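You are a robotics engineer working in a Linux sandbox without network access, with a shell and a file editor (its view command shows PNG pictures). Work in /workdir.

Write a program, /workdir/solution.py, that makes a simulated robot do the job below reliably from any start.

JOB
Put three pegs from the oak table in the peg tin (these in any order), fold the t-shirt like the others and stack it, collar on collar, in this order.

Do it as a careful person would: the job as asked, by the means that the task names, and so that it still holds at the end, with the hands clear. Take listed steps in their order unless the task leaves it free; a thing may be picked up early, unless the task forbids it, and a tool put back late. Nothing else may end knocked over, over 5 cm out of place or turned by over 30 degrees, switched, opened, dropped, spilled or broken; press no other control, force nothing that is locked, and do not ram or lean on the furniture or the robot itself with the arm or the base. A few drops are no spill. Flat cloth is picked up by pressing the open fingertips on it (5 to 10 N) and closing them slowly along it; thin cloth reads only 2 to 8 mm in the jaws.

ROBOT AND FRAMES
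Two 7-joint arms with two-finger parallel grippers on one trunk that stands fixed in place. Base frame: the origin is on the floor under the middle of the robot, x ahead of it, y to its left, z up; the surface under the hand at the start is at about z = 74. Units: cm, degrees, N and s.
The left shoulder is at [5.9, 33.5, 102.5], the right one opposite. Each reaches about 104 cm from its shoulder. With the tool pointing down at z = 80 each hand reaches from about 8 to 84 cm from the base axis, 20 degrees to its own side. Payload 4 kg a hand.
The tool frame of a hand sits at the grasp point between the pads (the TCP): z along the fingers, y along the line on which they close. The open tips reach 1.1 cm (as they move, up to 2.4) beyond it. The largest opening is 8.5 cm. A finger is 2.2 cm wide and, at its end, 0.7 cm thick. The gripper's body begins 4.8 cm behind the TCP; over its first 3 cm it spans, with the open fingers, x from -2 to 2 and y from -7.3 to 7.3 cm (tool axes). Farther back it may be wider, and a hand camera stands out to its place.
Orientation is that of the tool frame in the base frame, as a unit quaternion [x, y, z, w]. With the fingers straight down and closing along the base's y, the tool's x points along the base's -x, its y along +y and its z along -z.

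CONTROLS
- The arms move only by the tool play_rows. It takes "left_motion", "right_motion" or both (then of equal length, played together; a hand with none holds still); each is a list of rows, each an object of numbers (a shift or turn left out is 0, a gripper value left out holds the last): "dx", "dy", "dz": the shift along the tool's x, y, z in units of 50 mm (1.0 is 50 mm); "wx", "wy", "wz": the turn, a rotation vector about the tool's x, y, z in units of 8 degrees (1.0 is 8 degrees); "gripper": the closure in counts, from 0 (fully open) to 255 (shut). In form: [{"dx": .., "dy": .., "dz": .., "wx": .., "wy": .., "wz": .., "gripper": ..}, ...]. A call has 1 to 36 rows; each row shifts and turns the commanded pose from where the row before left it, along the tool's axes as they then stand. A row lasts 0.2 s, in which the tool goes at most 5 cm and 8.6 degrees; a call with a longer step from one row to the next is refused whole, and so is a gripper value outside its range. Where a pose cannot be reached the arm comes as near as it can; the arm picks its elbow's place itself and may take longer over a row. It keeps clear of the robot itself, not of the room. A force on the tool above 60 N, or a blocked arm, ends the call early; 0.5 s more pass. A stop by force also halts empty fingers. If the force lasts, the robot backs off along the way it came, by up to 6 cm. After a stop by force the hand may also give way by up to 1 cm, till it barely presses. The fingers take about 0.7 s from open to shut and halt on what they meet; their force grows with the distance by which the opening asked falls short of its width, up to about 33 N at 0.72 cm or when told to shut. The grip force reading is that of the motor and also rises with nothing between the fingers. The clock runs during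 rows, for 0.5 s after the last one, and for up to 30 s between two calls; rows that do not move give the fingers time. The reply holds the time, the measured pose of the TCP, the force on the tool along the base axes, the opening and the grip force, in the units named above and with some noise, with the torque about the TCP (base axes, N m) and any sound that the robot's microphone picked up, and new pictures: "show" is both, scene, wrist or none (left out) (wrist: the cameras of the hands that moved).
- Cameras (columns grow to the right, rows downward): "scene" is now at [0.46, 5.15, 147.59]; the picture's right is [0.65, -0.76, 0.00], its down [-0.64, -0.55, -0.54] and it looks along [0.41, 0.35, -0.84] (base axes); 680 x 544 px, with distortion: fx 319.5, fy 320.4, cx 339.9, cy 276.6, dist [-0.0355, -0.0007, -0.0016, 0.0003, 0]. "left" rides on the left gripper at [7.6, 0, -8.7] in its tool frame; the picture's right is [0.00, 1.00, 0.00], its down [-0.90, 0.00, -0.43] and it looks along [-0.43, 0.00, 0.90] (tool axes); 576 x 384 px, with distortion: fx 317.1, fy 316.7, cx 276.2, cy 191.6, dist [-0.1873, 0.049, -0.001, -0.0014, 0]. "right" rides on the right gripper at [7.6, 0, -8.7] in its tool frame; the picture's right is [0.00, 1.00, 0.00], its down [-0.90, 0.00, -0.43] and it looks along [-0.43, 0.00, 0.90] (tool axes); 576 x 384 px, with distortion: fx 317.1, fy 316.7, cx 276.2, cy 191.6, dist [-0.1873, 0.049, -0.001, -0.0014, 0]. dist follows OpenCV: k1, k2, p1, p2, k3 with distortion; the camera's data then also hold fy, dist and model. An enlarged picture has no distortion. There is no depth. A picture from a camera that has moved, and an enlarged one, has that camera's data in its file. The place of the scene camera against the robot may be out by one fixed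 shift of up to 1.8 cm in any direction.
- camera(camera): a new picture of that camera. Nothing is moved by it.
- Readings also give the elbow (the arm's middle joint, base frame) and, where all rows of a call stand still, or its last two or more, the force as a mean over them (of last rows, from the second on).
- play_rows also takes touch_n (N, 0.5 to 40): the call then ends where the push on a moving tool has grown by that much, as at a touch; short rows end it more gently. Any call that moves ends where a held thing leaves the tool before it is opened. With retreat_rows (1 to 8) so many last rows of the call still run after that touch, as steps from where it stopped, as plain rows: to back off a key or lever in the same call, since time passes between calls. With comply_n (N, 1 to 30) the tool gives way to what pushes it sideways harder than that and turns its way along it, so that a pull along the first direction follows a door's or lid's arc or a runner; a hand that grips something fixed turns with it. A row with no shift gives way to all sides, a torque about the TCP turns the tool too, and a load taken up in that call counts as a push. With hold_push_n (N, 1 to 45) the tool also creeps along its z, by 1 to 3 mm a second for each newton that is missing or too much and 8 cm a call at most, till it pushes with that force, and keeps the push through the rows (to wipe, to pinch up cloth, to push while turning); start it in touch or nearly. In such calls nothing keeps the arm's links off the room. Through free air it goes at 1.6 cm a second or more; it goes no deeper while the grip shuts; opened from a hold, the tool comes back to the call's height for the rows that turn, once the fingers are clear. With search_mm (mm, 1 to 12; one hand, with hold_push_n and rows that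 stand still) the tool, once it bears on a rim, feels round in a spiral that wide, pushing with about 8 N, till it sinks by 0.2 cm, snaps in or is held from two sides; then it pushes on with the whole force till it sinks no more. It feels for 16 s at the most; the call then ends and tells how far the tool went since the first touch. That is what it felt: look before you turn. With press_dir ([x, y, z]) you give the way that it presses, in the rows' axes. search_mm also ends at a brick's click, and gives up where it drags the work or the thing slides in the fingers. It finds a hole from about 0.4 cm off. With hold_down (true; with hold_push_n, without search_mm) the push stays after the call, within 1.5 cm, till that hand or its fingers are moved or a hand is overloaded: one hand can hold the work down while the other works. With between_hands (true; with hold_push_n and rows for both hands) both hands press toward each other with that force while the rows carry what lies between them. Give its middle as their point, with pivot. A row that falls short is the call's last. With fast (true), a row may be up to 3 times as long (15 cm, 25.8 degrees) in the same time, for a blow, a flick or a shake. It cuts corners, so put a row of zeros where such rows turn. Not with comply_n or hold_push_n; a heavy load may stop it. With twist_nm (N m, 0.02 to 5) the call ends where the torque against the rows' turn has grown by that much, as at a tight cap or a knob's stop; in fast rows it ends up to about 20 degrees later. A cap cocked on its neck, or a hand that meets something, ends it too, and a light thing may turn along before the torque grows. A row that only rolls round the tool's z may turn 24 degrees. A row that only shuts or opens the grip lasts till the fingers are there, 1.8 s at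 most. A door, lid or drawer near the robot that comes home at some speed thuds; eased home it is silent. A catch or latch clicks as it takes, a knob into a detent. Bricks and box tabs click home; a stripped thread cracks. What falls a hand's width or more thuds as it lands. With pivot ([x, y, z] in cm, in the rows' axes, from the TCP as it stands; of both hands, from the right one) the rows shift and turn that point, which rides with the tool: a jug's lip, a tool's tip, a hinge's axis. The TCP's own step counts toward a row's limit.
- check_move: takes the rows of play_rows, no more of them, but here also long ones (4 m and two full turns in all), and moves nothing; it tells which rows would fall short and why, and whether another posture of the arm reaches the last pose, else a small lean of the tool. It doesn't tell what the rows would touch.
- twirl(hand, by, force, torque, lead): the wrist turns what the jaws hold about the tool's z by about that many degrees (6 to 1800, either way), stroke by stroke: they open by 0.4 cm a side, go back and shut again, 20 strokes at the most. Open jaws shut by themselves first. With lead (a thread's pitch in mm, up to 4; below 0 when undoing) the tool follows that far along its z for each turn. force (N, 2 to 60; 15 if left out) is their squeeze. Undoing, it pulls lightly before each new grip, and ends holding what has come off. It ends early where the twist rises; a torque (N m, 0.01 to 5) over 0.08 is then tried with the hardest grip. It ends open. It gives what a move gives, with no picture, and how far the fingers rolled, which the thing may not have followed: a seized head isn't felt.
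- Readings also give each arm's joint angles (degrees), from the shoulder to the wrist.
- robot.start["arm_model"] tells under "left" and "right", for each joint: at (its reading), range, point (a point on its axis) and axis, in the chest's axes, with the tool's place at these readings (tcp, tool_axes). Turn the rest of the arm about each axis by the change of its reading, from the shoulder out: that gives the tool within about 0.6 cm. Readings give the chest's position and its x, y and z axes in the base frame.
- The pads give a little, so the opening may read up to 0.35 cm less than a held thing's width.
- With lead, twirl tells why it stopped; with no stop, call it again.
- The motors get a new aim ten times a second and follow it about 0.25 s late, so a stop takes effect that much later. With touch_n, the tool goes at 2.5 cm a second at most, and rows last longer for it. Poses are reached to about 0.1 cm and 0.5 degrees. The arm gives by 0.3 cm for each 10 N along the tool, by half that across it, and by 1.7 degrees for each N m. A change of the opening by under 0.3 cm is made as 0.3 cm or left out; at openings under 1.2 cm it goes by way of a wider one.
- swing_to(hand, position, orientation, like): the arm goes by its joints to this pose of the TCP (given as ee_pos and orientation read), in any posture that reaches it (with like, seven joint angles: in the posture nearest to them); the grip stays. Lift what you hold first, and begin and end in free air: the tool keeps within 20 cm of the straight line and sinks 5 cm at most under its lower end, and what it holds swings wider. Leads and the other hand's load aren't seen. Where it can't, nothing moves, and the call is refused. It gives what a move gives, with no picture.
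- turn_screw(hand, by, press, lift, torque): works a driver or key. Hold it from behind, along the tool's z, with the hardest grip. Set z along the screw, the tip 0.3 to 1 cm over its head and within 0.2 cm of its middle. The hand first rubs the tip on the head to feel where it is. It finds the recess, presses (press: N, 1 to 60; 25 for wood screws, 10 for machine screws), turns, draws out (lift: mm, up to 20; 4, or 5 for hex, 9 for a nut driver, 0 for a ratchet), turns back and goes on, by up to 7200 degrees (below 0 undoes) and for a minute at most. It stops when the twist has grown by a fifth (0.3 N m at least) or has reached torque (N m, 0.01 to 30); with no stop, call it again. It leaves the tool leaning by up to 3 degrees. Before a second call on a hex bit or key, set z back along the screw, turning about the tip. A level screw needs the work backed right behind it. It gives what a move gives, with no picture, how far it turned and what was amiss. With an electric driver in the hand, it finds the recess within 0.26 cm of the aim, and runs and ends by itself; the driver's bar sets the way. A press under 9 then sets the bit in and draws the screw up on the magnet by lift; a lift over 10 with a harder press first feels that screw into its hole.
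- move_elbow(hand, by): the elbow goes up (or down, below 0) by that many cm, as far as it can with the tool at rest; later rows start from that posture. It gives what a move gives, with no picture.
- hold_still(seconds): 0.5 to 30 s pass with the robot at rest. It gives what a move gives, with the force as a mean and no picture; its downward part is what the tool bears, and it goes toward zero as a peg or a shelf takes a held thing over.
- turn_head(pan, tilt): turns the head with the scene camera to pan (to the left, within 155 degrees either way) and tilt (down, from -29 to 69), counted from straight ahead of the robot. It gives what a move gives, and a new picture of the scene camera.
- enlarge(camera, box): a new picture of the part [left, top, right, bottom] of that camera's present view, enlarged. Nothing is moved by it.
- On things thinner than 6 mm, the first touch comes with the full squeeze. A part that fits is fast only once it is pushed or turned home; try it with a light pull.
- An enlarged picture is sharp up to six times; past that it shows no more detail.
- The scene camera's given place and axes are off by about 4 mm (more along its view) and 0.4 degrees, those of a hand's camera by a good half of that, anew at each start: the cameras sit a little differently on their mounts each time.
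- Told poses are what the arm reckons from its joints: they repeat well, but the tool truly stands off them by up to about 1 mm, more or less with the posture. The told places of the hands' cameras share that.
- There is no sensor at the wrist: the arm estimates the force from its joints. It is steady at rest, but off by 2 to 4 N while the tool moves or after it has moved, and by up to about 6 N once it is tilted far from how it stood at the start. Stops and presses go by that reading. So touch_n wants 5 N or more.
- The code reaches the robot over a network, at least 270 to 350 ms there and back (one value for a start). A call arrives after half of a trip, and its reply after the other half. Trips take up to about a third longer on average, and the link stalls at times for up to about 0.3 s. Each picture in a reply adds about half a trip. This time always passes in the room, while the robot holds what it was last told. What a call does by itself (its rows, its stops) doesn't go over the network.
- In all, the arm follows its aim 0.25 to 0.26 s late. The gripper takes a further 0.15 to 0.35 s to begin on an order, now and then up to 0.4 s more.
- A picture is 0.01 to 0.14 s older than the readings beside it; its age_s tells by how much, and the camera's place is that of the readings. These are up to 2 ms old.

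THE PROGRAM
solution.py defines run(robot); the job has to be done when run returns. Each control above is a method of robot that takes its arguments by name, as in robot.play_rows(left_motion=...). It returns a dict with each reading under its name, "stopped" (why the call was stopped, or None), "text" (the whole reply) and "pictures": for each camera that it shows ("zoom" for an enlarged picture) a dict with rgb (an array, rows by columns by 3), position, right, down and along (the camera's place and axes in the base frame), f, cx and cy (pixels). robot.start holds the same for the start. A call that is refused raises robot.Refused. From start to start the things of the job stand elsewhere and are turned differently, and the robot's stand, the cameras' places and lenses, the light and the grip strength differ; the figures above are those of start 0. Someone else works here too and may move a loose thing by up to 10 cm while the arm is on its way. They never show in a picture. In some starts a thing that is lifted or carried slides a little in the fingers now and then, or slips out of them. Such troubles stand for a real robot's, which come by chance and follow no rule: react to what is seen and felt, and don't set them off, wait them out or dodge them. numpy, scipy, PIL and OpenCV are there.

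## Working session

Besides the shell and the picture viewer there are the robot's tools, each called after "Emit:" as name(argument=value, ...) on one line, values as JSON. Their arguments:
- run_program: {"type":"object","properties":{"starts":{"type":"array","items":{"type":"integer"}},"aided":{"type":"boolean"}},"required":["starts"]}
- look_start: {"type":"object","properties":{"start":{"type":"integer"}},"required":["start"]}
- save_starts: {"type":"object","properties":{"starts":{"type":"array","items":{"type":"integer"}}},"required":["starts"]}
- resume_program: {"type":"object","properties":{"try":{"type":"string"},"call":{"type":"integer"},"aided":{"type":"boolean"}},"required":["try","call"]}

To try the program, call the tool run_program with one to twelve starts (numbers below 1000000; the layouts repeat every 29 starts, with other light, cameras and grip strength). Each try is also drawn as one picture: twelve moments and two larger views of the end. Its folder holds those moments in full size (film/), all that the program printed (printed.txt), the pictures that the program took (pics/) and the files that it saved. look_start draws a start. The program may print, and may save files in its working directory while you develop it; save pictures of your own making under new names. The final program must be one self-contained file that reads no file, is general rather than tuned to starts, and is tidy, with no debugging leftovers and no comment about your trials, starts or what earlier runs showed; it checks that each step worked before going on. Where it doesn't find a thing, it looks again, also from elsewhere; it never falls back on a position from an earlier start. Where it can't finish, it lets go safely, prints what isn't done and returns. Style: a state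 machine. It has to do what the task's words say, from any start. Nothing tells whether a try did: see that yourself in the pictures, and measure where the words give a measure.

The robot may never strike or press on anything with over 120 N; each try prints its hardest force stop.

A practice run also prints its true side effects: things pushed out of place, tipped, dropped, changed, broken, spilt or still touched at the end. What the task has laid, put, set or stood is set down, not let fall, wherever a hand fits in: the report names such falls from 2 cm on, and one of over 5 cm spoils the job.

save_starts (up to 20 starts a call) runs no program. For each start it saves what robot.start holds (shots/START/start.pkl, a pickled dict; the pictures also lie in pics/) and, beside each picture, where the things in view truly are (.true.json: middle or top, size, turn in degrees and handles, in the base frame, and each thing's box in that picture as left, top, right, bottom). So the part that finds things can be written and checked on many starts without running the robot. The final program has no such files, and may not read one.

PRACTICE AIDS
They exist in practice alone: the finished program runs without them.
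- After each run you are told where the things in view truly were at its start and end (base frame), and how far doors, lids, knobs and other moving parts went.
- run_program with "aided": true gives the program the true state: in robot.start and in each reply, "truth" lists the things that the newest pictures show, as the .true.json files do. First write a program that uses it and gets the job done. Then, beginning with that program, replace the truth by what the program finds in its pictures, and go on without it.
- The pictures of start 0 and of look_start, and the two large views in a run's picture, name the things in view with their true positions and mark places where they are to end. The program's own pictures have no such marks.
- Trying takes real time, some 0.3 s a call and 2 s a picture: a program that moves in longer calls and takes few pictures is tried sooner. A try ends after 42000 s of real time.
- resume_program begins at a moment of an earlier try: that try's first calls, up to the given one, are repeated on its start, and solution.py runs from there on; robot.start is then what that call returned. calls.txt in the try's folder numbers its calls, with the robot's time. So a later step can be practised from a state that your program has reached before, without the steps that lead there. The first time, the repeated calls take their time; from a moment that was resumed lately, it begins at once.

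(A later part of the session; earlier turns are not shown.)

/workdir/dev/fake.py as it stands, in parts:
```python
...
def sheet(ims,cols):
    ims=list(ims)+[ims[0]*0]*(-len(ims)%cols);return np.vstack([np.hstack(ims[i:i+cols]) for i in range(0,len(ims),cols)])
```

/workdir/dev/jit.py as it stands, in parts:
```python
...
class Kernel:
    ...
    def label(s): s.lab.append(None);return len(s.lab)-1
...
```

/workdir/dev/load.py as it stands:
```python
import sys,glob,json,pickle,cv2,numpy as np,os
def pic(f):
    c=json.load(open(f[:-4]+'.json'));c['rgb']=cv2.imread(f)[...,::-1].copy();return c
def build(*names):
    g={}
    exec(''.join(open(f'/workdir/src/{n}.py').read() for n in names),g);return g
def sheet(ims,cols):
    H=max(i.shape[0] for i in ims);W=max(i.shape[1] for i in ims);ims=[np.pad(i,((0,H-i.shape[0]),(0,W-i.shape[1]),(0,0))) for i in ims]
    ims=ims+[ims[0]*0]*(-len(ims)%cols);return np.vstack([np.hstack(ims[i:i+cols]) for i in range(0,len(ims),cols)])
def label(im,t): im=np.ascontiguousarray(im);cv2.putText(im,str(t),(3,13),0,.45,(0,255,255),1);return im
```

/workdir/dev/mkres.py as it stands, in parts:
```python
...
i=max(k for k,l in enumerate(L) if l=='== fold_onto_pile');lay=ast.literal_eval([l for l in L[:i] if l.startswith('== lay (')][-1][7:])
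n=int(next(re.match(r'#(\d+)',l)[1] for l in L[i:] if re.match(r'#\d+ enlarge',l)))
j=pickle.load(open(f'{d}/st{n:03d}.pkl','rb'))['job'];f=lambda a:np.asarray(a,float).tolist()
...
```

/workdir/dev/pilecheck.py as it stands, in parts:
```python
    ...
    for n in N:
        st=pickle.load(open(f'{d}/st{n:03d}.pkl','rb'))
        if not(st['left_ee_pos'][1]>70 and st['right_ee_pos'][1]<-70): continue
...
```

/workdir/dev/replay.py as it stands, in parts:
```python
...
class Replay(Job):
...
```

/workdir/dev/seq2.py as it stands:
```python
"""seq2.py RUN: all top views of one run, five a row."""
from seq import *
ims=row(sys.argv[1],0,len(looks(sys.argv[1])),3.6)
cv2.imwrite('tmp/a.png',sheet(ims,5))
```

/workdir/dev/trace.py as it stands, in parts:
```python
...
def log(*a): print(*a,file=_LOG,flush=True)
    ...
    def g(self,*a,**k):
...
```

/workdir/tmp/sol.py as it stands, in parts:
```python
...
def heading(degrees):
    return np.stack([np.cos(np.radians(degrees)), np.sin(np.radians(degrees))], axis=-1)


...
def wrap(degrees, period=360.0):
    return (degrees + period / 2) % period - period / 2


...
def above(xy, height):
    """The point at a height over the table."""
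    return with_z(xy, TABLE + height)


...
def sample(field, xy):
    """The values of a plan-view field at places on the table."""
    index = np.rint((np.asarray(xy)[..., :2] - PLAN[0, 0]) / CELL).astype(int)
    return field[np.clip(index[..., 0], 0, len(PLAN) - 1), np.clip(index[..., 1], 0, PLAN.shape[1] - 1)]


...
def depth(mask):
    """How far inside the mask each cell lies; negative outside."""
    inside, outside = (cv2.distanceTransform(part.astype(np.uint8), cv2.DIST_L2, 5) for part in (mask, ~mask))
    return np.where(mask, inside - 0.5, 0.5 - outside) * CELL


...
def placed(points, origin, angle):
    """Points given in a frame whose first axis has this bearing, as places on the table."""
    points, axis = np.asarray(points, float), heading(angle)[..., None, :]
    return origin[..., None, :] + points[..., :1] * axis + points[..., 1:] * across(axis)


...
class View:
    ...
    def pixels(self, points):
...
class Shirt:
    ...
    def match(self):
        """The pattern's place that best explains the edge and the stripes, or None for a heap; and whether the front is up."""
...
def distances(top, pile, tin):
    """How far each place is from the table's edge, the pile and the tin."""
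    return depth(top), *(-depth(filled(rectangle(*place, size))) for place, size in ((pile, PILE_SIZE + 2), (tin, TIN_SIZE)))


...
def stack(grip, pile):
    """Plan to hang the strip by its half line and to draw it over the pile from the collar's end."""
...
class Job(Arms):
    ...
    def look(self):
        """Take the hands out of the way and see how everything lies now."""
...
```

View /workdir/tmp/a.png

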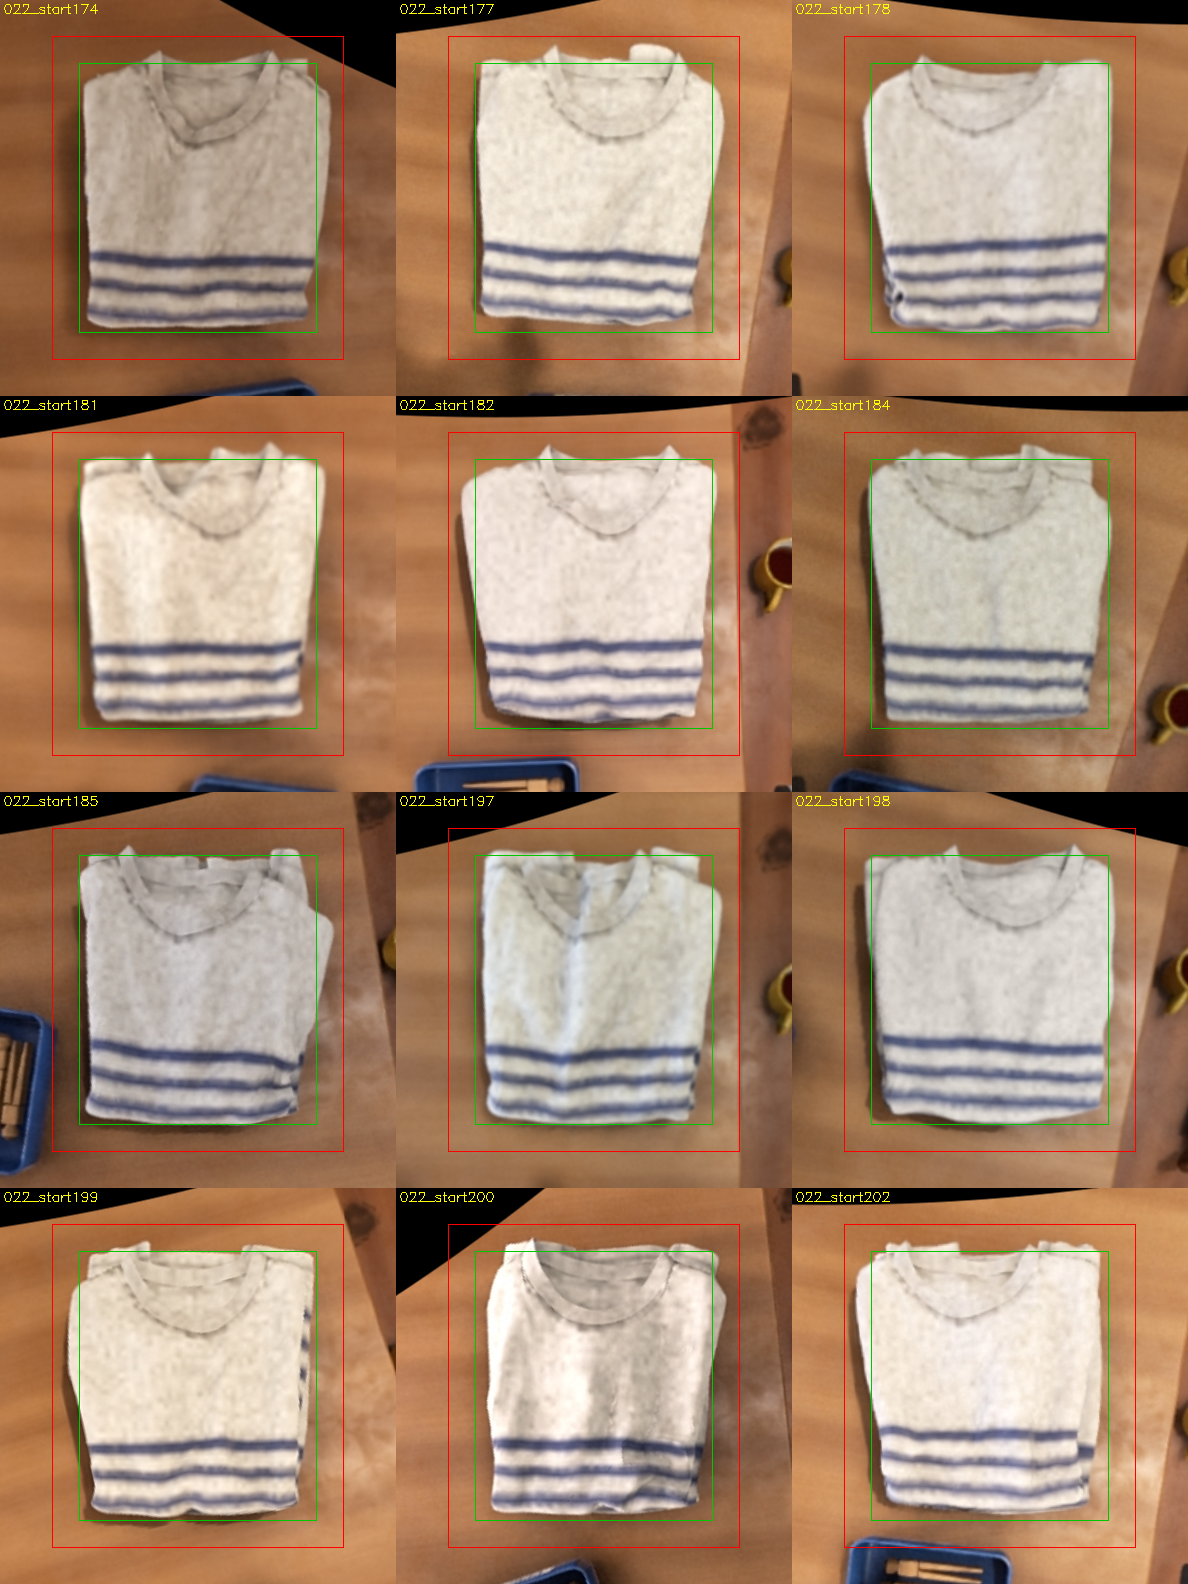

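```bash
cd /workdir && export OMP_NUM_THREADS=1 OPENBLAS_NUM_THREADS=1; sed -i 's/,3.6)/,float(os.environ.get("PX",3.6)))/; s/sheet(ims,5)/sheet(ims,int(os.environ.get("C",5)))/' dev/seq2.py; PX=2.9 C=7 R=20 python3 dev/seq2.py runs/022_start174; grep -E '^(== (lay_by|fold_|recover)|!!|   (widths|fold_line|match))' runs/022_start174/log.txt | cut -c1-150 | head -150
```

```text
   match[] -> [None, '.'] 0.3s
== lay_by_end
!! hang_and_lay: stopped in row 3 (left hand): the held thing left the tool; the commanded pose is now the measured one
!! lay_by_end: stopped in row 3 (left hand): the held thing left the tool; the commanded pose is now the measured one
!! unfold: stopped in row 3 (left hand): the held thing left the tool; the commanded pose is now the measured one
== recover
   match[] -> [None, '.'] 0.3s
== lay_by_end
   match[] -> [None, '.'] 0.4s
== lay_by_pair
   match[] -> [None, '.'] 0.4s
== lay_by_pair
   match[] -> [[[30.7, 20.5], 42.0], '.'] 0.6s
== lay_by_edge
   match[] -> [[[34.4, 25.4], 57.0], '.'] 0.7s
== fold_first_side
   fold_line[1] -> None 0.0s
   fold_line[-1] -> None 0.0s
== lay_by_edge
   match[] -> [[[51.2, 18.6], 90.0], '.'] 0.7s
== fold_first_side
   fold_line[1] -> None 0.0s
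   fold_line[-1] -> [[60.6, 65.4], [60.5, 18.8]] 0.0s
== fold_second_side
   match[] -> [[[25.1, 35.2], 3.0], '.'] 0.6s
   widths [26.0, 29.6, 32.2, 30.9, 29.8, 28.5, 26.9, 25.7, 25.6, 30.8, 32.8, 34.6, 35.1, 32.0, 27.4] crooked 0.2 2.2
   fold_line[1] -> None 0.0s
!! fold_second_side: the first side fold is not straight, or the rest is not flat
== recover
   match[] -> [[[25.4, 35.5], 3.0], '.'] 0.7s
== fold_first_side
   fold_line[1] -> None 0.0s
   fold_line[-1] -> None 0.0s
== lay_by_edge
   match[] -> [[[47.4, 25.5], 72.0], '.'] 0.6s
== fold_first_side
   fold_line[1] -> None 0.0s
   fold_line[-1] -> [[74.4, 63.0], [56.1, 22.4]] 0.0s
== fold_second_side
   match[] -> [[[27.1, 32.7], 6.0], '.'] 0.5s
   widths [23.5, 25.6, 25.4, 25.2, 25.6, 25.7, 25.9, 25.4, 25.0, 28.2, 30.2, 29.0, 26.7, 24.2, 20.7] crooked 0.2 2.4
   fold_line[1] -> None 0.0s
!! fold_second_side: the first side fold is not straight, or the rest is not flat
== recover
   match[] -> [[[27.4, 32.9], 6.0], '.'] 0.5s
== fold_first_side
   fold_line[1] -> None 0.0s
   fold_line[-1] -> None 0.1s
== lay_by_edge
   match[] -> [None, '.'] 0.4s
== lay_by_pair
   match[] -> [None, '.'] 0.7s
== lay_by_pair
   match[] -> [[[63.6, 23.6], 129.0], '.'] 0.6s
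== lay_by_edge
   match[] -> [[[26.8, 29.5], 6.0], '.'] 0.7s
== fold_first_side
   fold_line[1] -> [[69.7, 46.2], [26.1, 38.7]] 0.0s
   fold_line[-1] -> None 0.0s
== lay_by_edge
   match[] -> [[[47.8, 21.4], 72.0], '.'] 0.7s
== fold_first_side
   fold_line[1] -> [[52.9, 68.1], [39.5, 26.1]] 0.0s
   fold_line[-1] -> [[72.6, 61.5], [56.9, 19.4]] 0.0s
== fold_second_side
   match[] -> [[[27.5, 21.8], 9.0], '.'] 0.7s
   widths [25.0, 26.4, 27.3, 24.6, 23.9, 24.3, 24.8, 25.1, 25.8, 26.1, 26.6, 27.1, 27.6, 28.1, 28.6] crooked 0.1 1.3
   fold_line[-1] -> None 0.0s
!! fold_second_side: the first side fold is not straight, or the rest is not flat
== recover
   match[] -> [[[27.8, 22.1], 9.0], '.'] 0.7s
== fold_first_side
   fold_line[1] -> None 0.0s
   fold_line[-1] -> None 0.0s
== lay_by_edge
   match[] -> [[[23.7, 39.9], 0.0], '.'] 0.9s
== fold_first_side
   fold_line[1] -> None 0.0s
   fold_line[-1] -> None 0.0s
== lay_by_edge
   match[] -> [[[49.7, 22.2], 81.0], '.'] 0.8s
== fold_first_side
   fold_line[1] -> [[47.7, 69.1], [40.5, 23.6]] 0.0s
   fold_line[-1] -> [[67.1, 65.5], [58.9, 21.1]] 0.0s
== fold_second_side
   match[] -> [[[26.2, 30.3], 6.0], '.'] 0.7s
   widths [27.8, 28.2, 28.0, 26.7, 25.1, 25.3, 25.8, 26.0, 26.5, 26.7, 27.3, 27.5, 27.7, 28.0, 28.5] crooked 0.2 1.0
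   fold_line[-1] -> [[72.8, 25.7], [26.9, 21.1]] 0.0s
!! fold_second_side: the first side fold is not straight, or the rest is not flat
== recover
   match[] -> [[[26.4, 30.6], 6.0], '.'] 0.7s
== lay_by_end
   match[] -> [None, '.'] 0.5s
== lay_by_pair
   match[] -> [None, '.'] 0.5s
== lay_by_pair
!! hang_and_lay: stopped in row 4 (right hand): the held thing left the tool; the commanded pose is now the measured one
!! lay_by_pair: stopped in row 4 (right hand): the held thing left the tool; the commanded pose is now the measured one
!! unfold: stopped in row 4 (right hand): the held thing left the tool; the commanded pose is now the measured one
== recover
   match[] -> [None, '.'] 0.6s
== lay_by_pair
   match[] -> [[[64.1, 68.1], 255.0], '.'] 0.6s
== lay_by_edge
   match[] -> [[[64.6, 65.6], 243.0], '.'] 0.7s
== fold_first_side
   fold_line[1] -> None 0.0s
   fold_line[-1] -> None 0.0s
== lay_by_edge
   match[] -> [[[53.3, 68.5], 267.0], '.'] 0.7s
== fold_first_side
   fold_line[1] -> [[60.1, 22.2], [62.6, 68.2]] 0.0s
   fold_line[-1] -> [[41.6, 23.3], [44.0, 69.5]] 0.0s
== fold_second_side
   match[] -> [[[34.0, 61.9], 306.0], '.'] 0.7s
   widths [23.7, 29.1, 29.3, 28.5, 27.6, 27.1, 26.1, 25.4, 25.4, 26.0, 31.9, 34.5, 36.0, 35.4, 32.7] crooked 0.3 2.4
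   fold_line[-1] -> None 0.0s
!! fold_second_side: the first side fold is not straight, or the rest is not flat
== recover
   match[] -> [[[34.3, 62.3], 306.0], '.'] 0.7s
== fold_first_side
   fold_line[1] -> None 0.0s
   fold_line[-1] -> [[53.2, 19.3], [27.9, 55.4]] 0.0s
== fold_second_side
   match[] -> [[[33.0, 64.5], 297.0], '.'] 0.5s
   widths [25.2, 25.8, 26.1, 26.0, 26.2, 26.4, 26.9, 26.9, 26.9, 27.0, 32.8, 34.7, 36.2, 34.6, 31.6] crooked 0.6 1.7
   fold_line[1] -> [[61.0, 25.9], [41.7, 67.9]] 0.0s
== fold_onto_pile
   match[] -> [[[27.7, 61.3], 294.0], '.'] 0.6s
   widths [19.2, 18.9, 18.5, 18.2, 18.0, 18.1, 18.1, 17.8, 17.3, 17.1, 17.4, 17.8, 18.2, 18.3, 19.4] crooked 1.6 0.9
!! fold_onto_pile: the strip is 17.1 to 19.4 cm wide
== recover
   match[] -> [[[41.5, 68.1], 297.0], '.'] 0.6s
== fold_first_side
   fold_line[1] -> None 0.0s
   fold_line[-1] -> None 0.0s
== lay_by_edge
   match[] -> [[[44.8, 64.3], 258.0], '.'] 0.7s
== fold_first_side
   fold_line[1] -> [[41.6, 17.1], [53.8, 61.9]] 0.0s
   fold_line[-1] -> None 0.0s
== fold_second_side
   match[] -> [[[27.6, 56.2], 309.0], '.'] 0.6s
   widths [20.1, 23.0, 26.6, 29.6, 30.9, 29.4, 27.6, 26.2, 24.3, 24.1, 29.6, 31.6, 33.4, 34.1, 30.3] crooked 0.5 2.6
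   fold_line[-1] -> None 0.0s
!! fold_second_side: the first side fold is not straight, or the rest is not flat
== recover
   match[] -> [[[27.9, 56.3], 312.0], '.'] 0.7s
== lay_by_pair
   match[] -> [[[34.2, 60.3], 303.0], '.'] 0.7s
```

View /workdir/tmp/a.png

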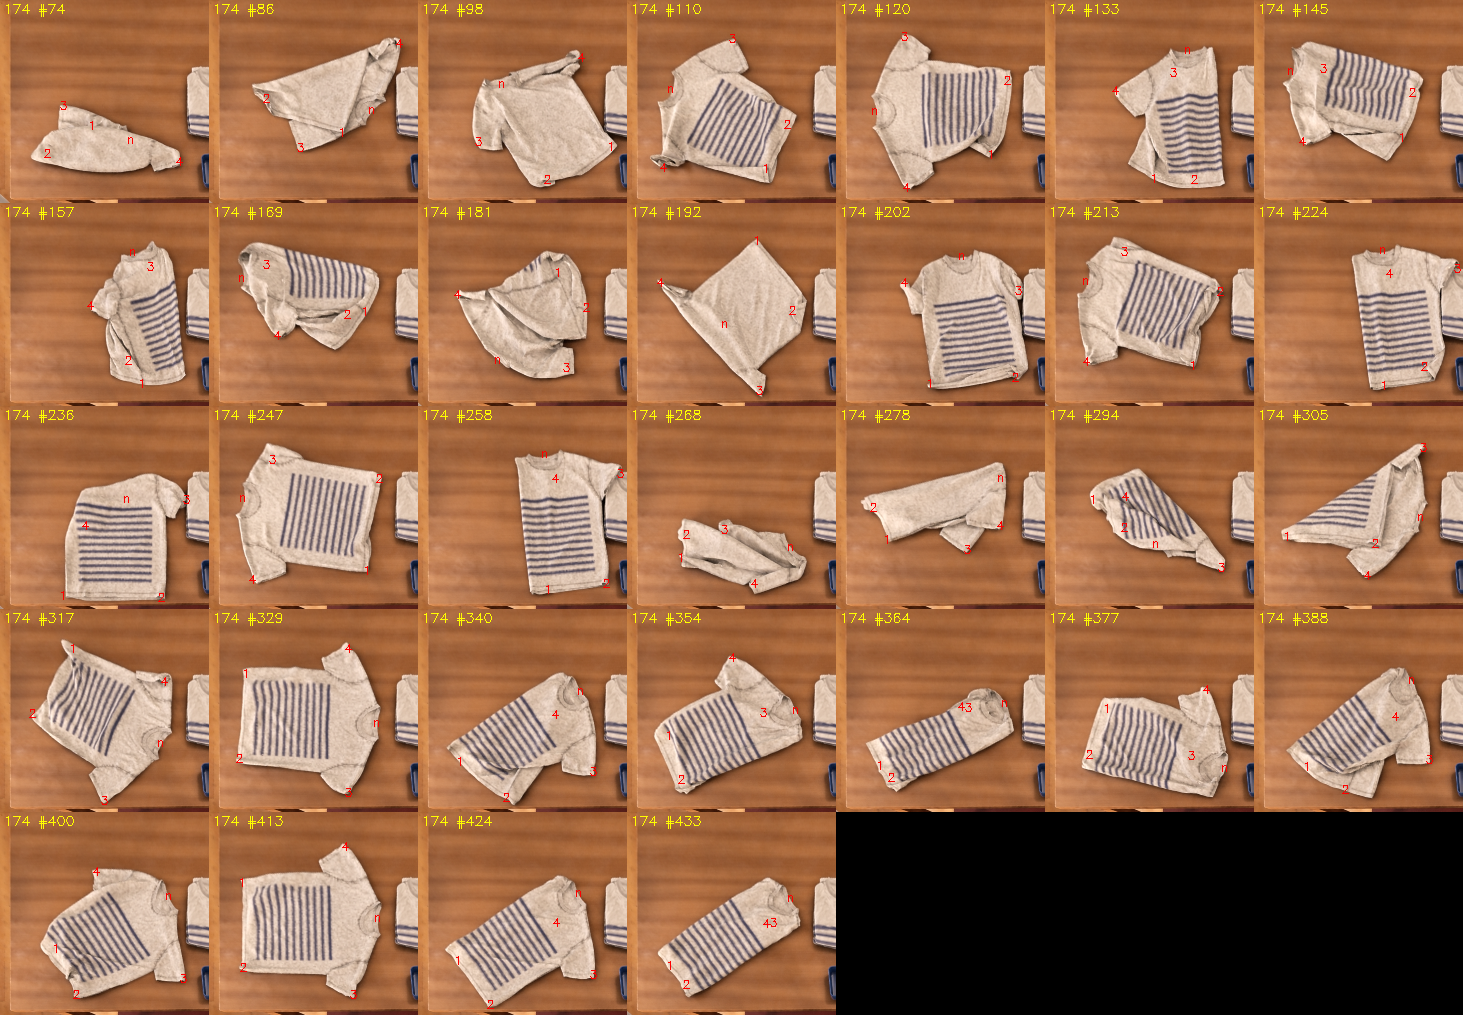

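```bash
cd /workdir && export OMP_NUM_THREADS=1 OPENBLAS_NUM_THREADS=1; cat dev/firsts.py; awk '/^#329 /,/^#340 /' runs/022_start174/log.txt | cut -c1-230; echo; awk '/^#413 /,/^#424 /' runs/022_start174/log.txt | cut -c1-230
```

```text
"""firsts.py RUNS: the looks before each first fold, with the outcome."""
import sys,re,ast;sys.path.insert(0,'/workdir/dev')
from replay import *
from seq import top
ims=[]
for d in sys.argv[1:]:
    L=open(d+'/log.txt').read().split('\n');look=None
    for i,l in enumerate(L):
        m=re.match(r'#(\d+) enlarge',l)
        if m: look=int(m[1])
        if l=='== fold_first_side' and L[i+3].startswith('== pinch'):
            g=ast.literal_eval(L[i+3][9:]);lines=[(int(re.search(r'\[(-?1)\]',x)[1]),ast.literal_eval(x.split('->')[1].rsplit(' ',1)[0].strip())) for x in L[i+1:i+3]]
            side,line=min([(s,np.array(p)) for s,p in lines if p],key=lambda o:length(o[1].mean(0)-g[1]))
            rest=[x for x in L[i+4:] if x.startswith(('== unfold','== check_stack','!!'))];res=rest[0][:48] if rest else 'end'
            j=Replay(f'{d}/st{look:03d}.pkl');sh=j.shirt(.4);al=heading(sh.place.angle)
            hem=np.array([sh.crossing(p,al)[0] for p in sh.at([[12,a] for a in(-14,-9,0,9,14)])]);body=[length(np.subtract(*sh.crossing(p,across(al)))) for p in sh.at([[a,0] for a in(5,14,23)])]
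            print(d[5:],look,side,'len %.1f'%length(line[0]-line[1]),'hem',(dot(hem-sh.place.centre,al)).round(1)[::side],'body',np.round(body,1),'area %.0f'%(sh.mask.sum()*CELL**2),res,flush=True)
            c=sh.at([[24,0]])[0];X,Y=np.meshgrid(np.arange(30,-30,-1/3.6),np.arange(33,-33,-1/3.6),indexing='ij');P=placed(np.stack([X,Y],-1).reshape(-1,2),c,sh.place.angle).reshape(*X.shape,2)
            v=j.scene.view;im=cv2.remap(v.rgb[...,::-1].copy(),v.pixels(above(P,.5)).astype('f4'),None,cv2.INTER_LINEAR)
            q=placed(line-c,np.zeros(2),-sh.place.angle);cv2.line(im,*[(int((33-b)*3.6),int((30-a)*3.6)) for a,b in q],(0,200,0) if 'check' in res else (0,0,255),1)
            ims.append(label(im,f'{d.split("start")[1]} {look}'))
cv2.imwrite('tmp/a.png',sheet(ims,7))
#329 enlarge
   TRUE [[67.4, 66.2, 74.2], [38.1, 68.8, 75.0], [26.5, 31.2, 74.5], [76.1, 31.0, 75.6]] [50.6, 21.5, 74.2] 0.95 76.2
   match[] -> [[[53.3, 68.5], 267.0], '.'] 0.7s
== fold_first_side
   fit_top[] -> [[53.0, 68.7], 267.2] 0.0s
   fold_line[1] -> [[60.1, 22.2], [62.6, 68.2]] 0.0s
   fit_top[] -> [[54.0, 68.6], 266.1] 0.0s
   fold_line[-1] -> [[41.6, 23.3], [44.0, 69.5]] 0.0s
== pinch ('r/l', [61.3, 45.4], -93.1, 41.8, 0.4)
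#330 play_rows20 ['fast'] t=985.0 real=7843 l:[62.5, 66.3, 89.0] ln16 j3=-11 F[-1.7, 1.0, 0.2] o4.0 r:[60.5, 24.4, 89.2] ln32 j3=-39 F[2.6, -0.1, -3.5] o4.0 
#331 play_rows5 [] t=987.6 real=7850 l:[62.5, 66.0, 75.3] ln9 j3=-4 F[-1.7, 0.9, 0.3] o4.0 r:[59.9, 23.6, 75.8] ln30 j3=-46 F[3.7, -1.5, -0.3] o4.0 
#332 play_rows2 [] t=988.8 real=7858 l:[62.6, 66.3, 74.3] ln9 j3=-4 F[-1.5, 0.6, 3.1] o4.04 r:[60.1, 24.2, 74.6] ln30 j3=-46 F[2.2, -0.7, 0.0] o4.0 
#333 play_rows1 [] t=989.8 real=7865 l:[62.6, 66.3, 74.3] ln9 j3=-4 F[-0.7, 1.3, 4.0] o4.0 r:[60.2, 24.3, 74.6] ln30 j3=-46 F[3.4, -2.7, 4.1] o4.0 
#334 play_rows9 [] t=992.4 real=7888 l:[62.6, 66.5, 74.4] ln9 j3=-4 F[-3.0, 0.9, 5.8] o0.32 r:[60.1, 24.5, 74.7] ln30 j3=-46 F[3.2, -0.9, 2.6] o0.36 
== hang_and_lay ('cost', 6.7, 'end', [[54.5, 48.5], -58.1, 1.0], 'back', -148.1)
#335 play_rows11 ['fast'] t=996.4 real=7921 l:[11.1, 46.7, 110.4] ln16 j3=4 F[-2.2, 0.4, -0.1] o0.28 r:[33.5, 10.8, 110.5] ln16 j3=-61 F[3.3, -0.1, -2.2] o0.36 
#336 play_rows1 ['touch_n'] t=997.6 real=7930 l:[10.9, 47.3, 110.9] ln16 j3=3 F[-0.9, -0.5, -0.8] o0.28 r:[34.0, 9.9, 110.7] ln16 j3=-61 F[0.8, 1.6, -2.6] o0.36 
== lay ('cost', 6.7, 'end', [[54.5, 48.5], -58.1, 1.0], 'back', -148.1)
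#337 play_rows19 [] t=1003.1 real=7962 l:[44.3, 67.5, 83.4] ln24 j3=-8 F[-0.1, -0.5, 0.4] o2.96 r:[64.3, 28.0, 83.4] ln39 j3=-38 F[4.4, 0.3, -1.4] o3.04 
   tin [[30.7, 2.0], 93.6] pile [[53.7, 4.2], -2.0]
== fold_second_side
#338 play_rows4 ['fast'] t=1005.5 real=7964 l:[44.4, 67.5, 98.0] ln16 j3=-15 F[-2.8, 1.3, -0.9] o2.96 r:[64.2, 28.0, 98.0] ln46 j3=-41 F[4.8, 0.4, -2.1] o3.04 
#339 play_rows21 ['fast'] t=1011.5 real=7967 l:[20.2, 76.7, 103.9] ln16 j3=-16 F[-2.3, 0.7, 0.6] o2.96 r:[20.3, -76.8, 104.0] ln16 j3=-12 F[1.1, -1.7, -4.1] o3.04 
#340 enlarge

#413 enlarge
   TRUE [[65.3, 67.6, 74.2], [36.1, 67.5, 75.1], [26.8, 29.4, 74.5], [78.0, 32.3, 74.7]] [53.3, 21.2, 74.2] 0.95 76.2
   match[] -> [[[50.7, 68.0], 273.0], '.'] 0.7s
== fold_first_side
   fit_top[] -> [[53.3, 68.4], 269.1] 0.0s
   fold_line[1] -> [[61.9, 22.2], [60.0, 68.2]] 0.0s
   fit_top[] -> [[54.4, 68.3], 267.9] 0.0s
   fold_line[-1] -> [[43.4, 22.6], [41.4, 68.4]] 0.0s
== pinch ('r/l', [60.9, 45.4], -87.6, 41.8, 0.5)
#414 play_rows20 ['fast'] t=1234.7 real=8999 l:[60.1, 66.3, 89.0] ln16 j3=2 F[-2.0, 0.5, -0.2] o4.0 r:[62.2, 24.3, 89.6] ln39 j3=-40 F[5.0, 1.0, -0.7] o3.96 
#415 play_rows6 [] t=1237.5 real=9010 l:[60.0, 66.0, 75.3] ln9 j3=7 F[-1.6, 0.6, 0.7] o4.0 r:[61.6, 23.2, 75.8] ln36 j3=-57 F[5.7, 0.0, -0.9] o3.96 
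#416 play_rows2 [] t=1238.7 real=9023 l:[60.1, 66.2, 74.3] ln9 j3=7 F[-2.0, 1.4, 2.1] o4.0 r:[61.7, 24.1, 74.7] ln36 j3=-57 F[2.9, -0.9, 1.7] o4.0 
#417 play_rows1 [] t=1239.7 real=9034 l:[60.1, 66.2, 74.2] ln9 j3=7 F[-2.4, 1.1, 4.4] o4.04 r:[61.7, 24.1, 74.7] ln36 j3=-57 F[3.1, -1.6, 2.8] o4.0 
#418 play_rows9 [] t=1242.3 real=9066 l:[60.1, 66.4, 74.4] ln9 j3=7 F[-2.8, 0.9, 6.6] o0.36 r:[61.6, 24.3, 74.8] ln36 j3=-58 F[2.9, 0.6, 4.6] o0.36 
== hang_and_lay ('cost', 6.8, 'end', [[54.5, 48.5], -57.6, 1.0], 'back', -147.6)
#419 play_rows11 ['fast'] t=1246.1 real=9121 l:[11.3, 46.2, 110.6] ln16 j3=5 F[-1.5, 0.6, -1.1] o0.32 r:[33.9, 10.6, 110.6] ln16 j3=-68 F[4.0, -0.7, -2.1] o0.36 
#420 play_rows1 ['touch_n'] t=1247.3 real=9132 l:[10.8, 46.8, 110.8] ln16 j3=5 F[-1.4, -0.4, -1.0] o0.32 r:[34.3, 9.7, 110.8] ln16 j3=-68 F[3.1, 2.4, -2.5] o0.36 
== lay ('cost', 6.8, 'end', [[54.5, 48.5], -57.6, 1.0], 'back', -147.6)
#421 play_rows19 [] t=1252.8 real=9190 l:[44.3, 67.4, 83.6] ln24 j3=4 F[-0.5, 0.7, 0.4] o3.04 r:[64.5, 28.1, 83.3] ln39 j3=-42 F[3.6, -1.5, -0.6] o3.04 
   tin [[30.6, 2.0], 95.5] pile [[53.7, 4.2], -2.4]
== fold_second_side
#422 play_rows4 ['fast'] t=1255.1 real=9192 l:[44.3, 67.3, 97.9] ln16 j3=1 F[-1.9, 1.1, 0.9] o3.04 r:[64.5, 27.9, 98.0] ln46 j3=-47 F[5.7, 0.1, 0.1] o3.04 
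#423 play_rows21 ['fast'] t=1261.1 real=9197 l:[20.2, 76.7, 104.0] ln16 j3=2 F[-1.4, -0.4, -0.6] o3.04 r:[20.5, -76.9, 103.5] ln16 j3=-20 F[1.8, -1.0, -3.2] o3.04 
#424 enlarge
```

```bash
cd /workdir && export OMP_NUM_THREADS=1 OPENBLAS_NUM_THREADS=1; cat > dev/firsts2.py <<'E'
"""firsts2.py RUNS: each first fold's plan and what came of it."""
import sys,re,ast;sys.path.insert(0,'/workdir/dev')
from replay import *
ims=[]
for d in sys.argv[1:]:
    L=open(d+'/log.txt').read().split('\n')
    for i,l in enumerate(L):
        if l!='== fold_second_side': continue
        lay=ast.literal_eval([x for x in L[:i] if x.startswith('== lay (')][-1][7:]);g=ast.literal_eval([x for x in L[:i] if x.startswith('== pinch')][-1][9:])
        n=int(next(re.match(r'#(\d+)',x)[1] for x in L[i:] if re.match(r'#\d+ enlarge',x)))
        if [x for x in L[:i] if x.startswith(('== fold_first','== fold_second'))][-1]!='== fold_first_side': continue
        res=next(x for x in L[i+1:] if x.startswith(('== pinch','!!')));w=next((x for x in L[i+1:i+9] if 'widths' in x),'')
        w=np.array(ast.literal_eval(w[10:w.index(']')+1])) if w else np.zeros(15)
        j=Replay(f'{d}/st{n:03d}.pkl');j.look();mid,an,back=np.array(lay[3][0]),lay[3][1],lay[5]
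        corner=mid-23*heading(an)+25*heading(back);edge=depth(j.scene.top);ds=distances(j.scene.top,j.pile,j.tin)
        hang=mid-23*heading(an)+37*heading(back);ok=res.startswith('== pinch')
        print(d[5:],n,'OK ' if ok else 'bad','cost',lay[1],'turn %4.0f'%wrap(an-g[2]),'corner edge/pile/tin',[round(float(sample(f,corner))) for f in ds],'hang',[round(float(sample(f,hang))) for f in ds],'ptp %.1f'%np.ptp(w[:7]),'' if ok else res[21:50],flush=True)
        c=mid+13*heading(back);X,Y=np.meshgrid(np.arange(28,-28,-1/3.),np.arange(24,-24,-1/3.),indexing='ij');P=placed(np.stack([X,Y],-1).reshape(-1,2),c,an).reshape(*X.shape,2)
        v=j.scene.view;im=cv2.remap(v.rgb[...,::-1].copy(),v.pixels(above(P,.5)).astype('f4'),None,cv2.INTER_LINEAR)
        if not ok: ims.append(label(im,f'{d.split("start")[1]} {n}'))
cv2.imwrite('tmp/a.png',sheet(ims,10))
E
python3 dev/firsts2.py runs/019* runs/020* runs/022*
```

```text
019_start117 126 bad cost 2.2 turn  -65 corner edge/pile/tin [3, 63, 63] hang [1, 76, 75] ptp 0.5 the first side fold is not st
019_start117 199 OK  cost 2.9 turn  -50 corner edge/pile/tin [0, 53, 53] hang [-6, 65, 64] ptp 1.8 
019_start120 139 OK  cost 2.0 turn  -65 corner edge/pile/tin [2, 43, 36] hang [-1, 54, 48] ptp 1.5 
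019_start122 146 OK  cost 10.4 turn  -45 corner edge/pile/tin [13, 32, 6] hang [11, 42, 18] ptp 1.2 
019_start122 182 bad cost 8.3 turn  -95 corner edge/pile/tin [2, 33, 1] hang [-1, 26, 4] ptp 4.3 the first side fold is not st
019_start126 130 OK  cost 4.8 turn    0 corner edge/pile/tin [18, 54, 57] hang [17, 53, 61] ptp 1.2 
019_start130 99 OK  cost 1.6 turn  -30 corner edge/pile/tin [12, 10, 19] hang [16, 7, 8] ptp 1.5 
019_start139 174 OK  cost 12.2 turn  -70 corner edge/pile/tin [-1, 38, 15] hang [-4, 33, 18] ptp 2.1 
020_start146 132 OK  cost 1.9 turn  -45 corner edge/pile/tin [13, 29, 29] hang [16, 17, 17] ptp 0.5 
020_start147 100 OK  cost 3.0 turn  -45 corner edge/pile/tin [7, 25, 22] hang [-5, 35, 29] ptp 0.6 
020_start150 99 OK  cost 4.3 turn   20 corner edge/pile/tin [-2, 51, 45] hang [-10, 55, 42] ptp 1.2 
020_start151 121 OK  cost 2.7 turn  -65 corner edge/pile/tin [1, 34, 34] hang [-1, 45, 46] ptp 0.9 
020_start154 120 OK  cost 1.7 turn  -45 corner edge/pile/tin [11, 24, 27] hang [13, 14, 22] ptp 0.6 
020_start163 114 OK  cost 2.0 turn   15 corner edge/pile/tin [15, 33, 34] hang [12, 26, 23] ptp 0.0 
020_start167 131 OK  cost 3.7 turn   -5 corner edge/pile/tin [12, 61, 62] hang [12, 62, 65] ptp 0.8 
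020_start168 142 bad cost 5.8 turn    5 corner edge/pile/tin [-2, 54, 60] hang [-13, 59, 59] ptp 10.2 the first side fold is not st
020_start168 228 bad cost 4.1 turn   10 corner edge/pile/tin [19, 55, 67] hang [18, 56, 71] ptp 6.2 the first side fold is not st
022_start174 133 bad cost 6.4 turn  -85 corner edge/pile/tin [2, 32, 35] hang [1, 43, 47] ptp 6.2 the first side fold is not st
022_start174 157 bad cost 6.3 turn  -60 corner edge/pile/tin [2, 32, 34] hang [1, 43, 46] ptp 2.4 the first side fold is not st
022_start174 224 bad cost 4.0 turn  -65 corner edge/pile/tin [7, 13, 3] hang [8, 11, -4] ptp 3.4 the first side fold is not st
022_start174 258 bad cost 4.2 turn  -75 corner edge/pile/tin [6, 14, 4] hang [7, 12, -3] ptp 3.1 the first side fold is not st
022_start174 340 bad cost 6.7 turn   35 corner edge/pile/tin [-1, 43, 46] hang [-10, 44, 42] ptp 5.6 the first side fold is not st
022_start174 354 OK  cost 8.1 turn  -10 corner edge/pile/tin [5, 56, 65] hang [0, 62, 72] ptp 1.7 
022_start174 388 bad cost 6.4 turn   50 corner edge/pile/tin [-1, 42, 45] hang [-10, 42, 39] ptp 10.8 the first side fold is not st
022_start174 424 OK  cost 6.8 turn   30 corner edge/pile/tin [-1, 43, 46] hang [-10, 43, 41] ptp 1.0 
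022_start177 112 OK  cost 4.5 turn   40 corner edge/pile/tin [16, 57, 64] hang [13, 58, 69] ptp 1.8 
022_start177 135 bad cost 4.6 turn    0 corner edge/pile/tin [20, 53, 60] hang [18, 52, 64] ptp 2.8 the first side fold is not st
022_start177 147 OK  cost 4.6 turn   -5 corner edge/pile/tin [5, 52, 54] hang [-7, 57, 54] ptp 1.2 
022_start178 99 OK  cost 2.4 turn  -55 corner edge/pile/tin [2, 41, 34] hang [-2, 52, 46] ptp 0.4 
022_start181 125 OK  cost 4.2 turn   15 corner edge/pile/tin [8, 56, 65] hang [-1, 57, 64] ptp 0.6 
022_start182 104 OK  cost 3.0 turn  -80 corner edge/pile/tin [2, 49, 41] hang [1, 61, 53] ptp 0.5 
022_start182 135 OK  cost 2.9 turn  -65 corner edge/pile/tin [2, 44, 36] hang [-1, 56, 48] ptp 0.9 
022_start182 169 OK  cost 2.9 turn  -70 corner edge/pile/tin [2, 42, 34] hang [0, 55, 47] ptp 0.5 
022_start182 246 bad cost 2.8 turn  -70 corner edge/pile/tin [2, 46, 38] hang [0, 58, 50] ptp 2.0 the collar would lie 3.0 cm f
022_start182 260 OK  cost 3.1 turn    0 corner edge/pile/tin [11, 16, 8] hang [14, 6, -3] ptp 1.1 
022_start184 189 OK  cost 5.2 turn    5 corner edge/pile/tin [19, 53, 57] hang [17, 52, 61] ptp 0.8 
022_start185 120 OK  cost 4.2 turn   10 corner edge/pile/tin [1, 69, 54] hang [-1, 72, 58] ptp 1.1 
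022_start197 130 OK  cost 4.2 turn   25 corner edge/pile/tin [22, 52, 65] hang [21, 53, 69] ptp 0.5 
022_start198 123 OK  cost 5.9 turn   55 corner edge/pile/tin [9, 36, 15] hang [2, 28, 15] ptp 1.3 
022_start199 112 OK  cost 3.4 turn   20 corner edge/pile/tin [7, 58, 56] hang [-5, 63, 56] ptp 0.6 
022_start200 110 OK  cost 4.7 turn   30 corner edge/pile/tin [13, 57, 54] hang [8, 62, 61] ptp 0.9 
022_start202 122 OK  cost 4.6 turn    5 corner edge/pile/tin [14, 57, 60] hang [12, 56, 64] ptp 1.0 
```

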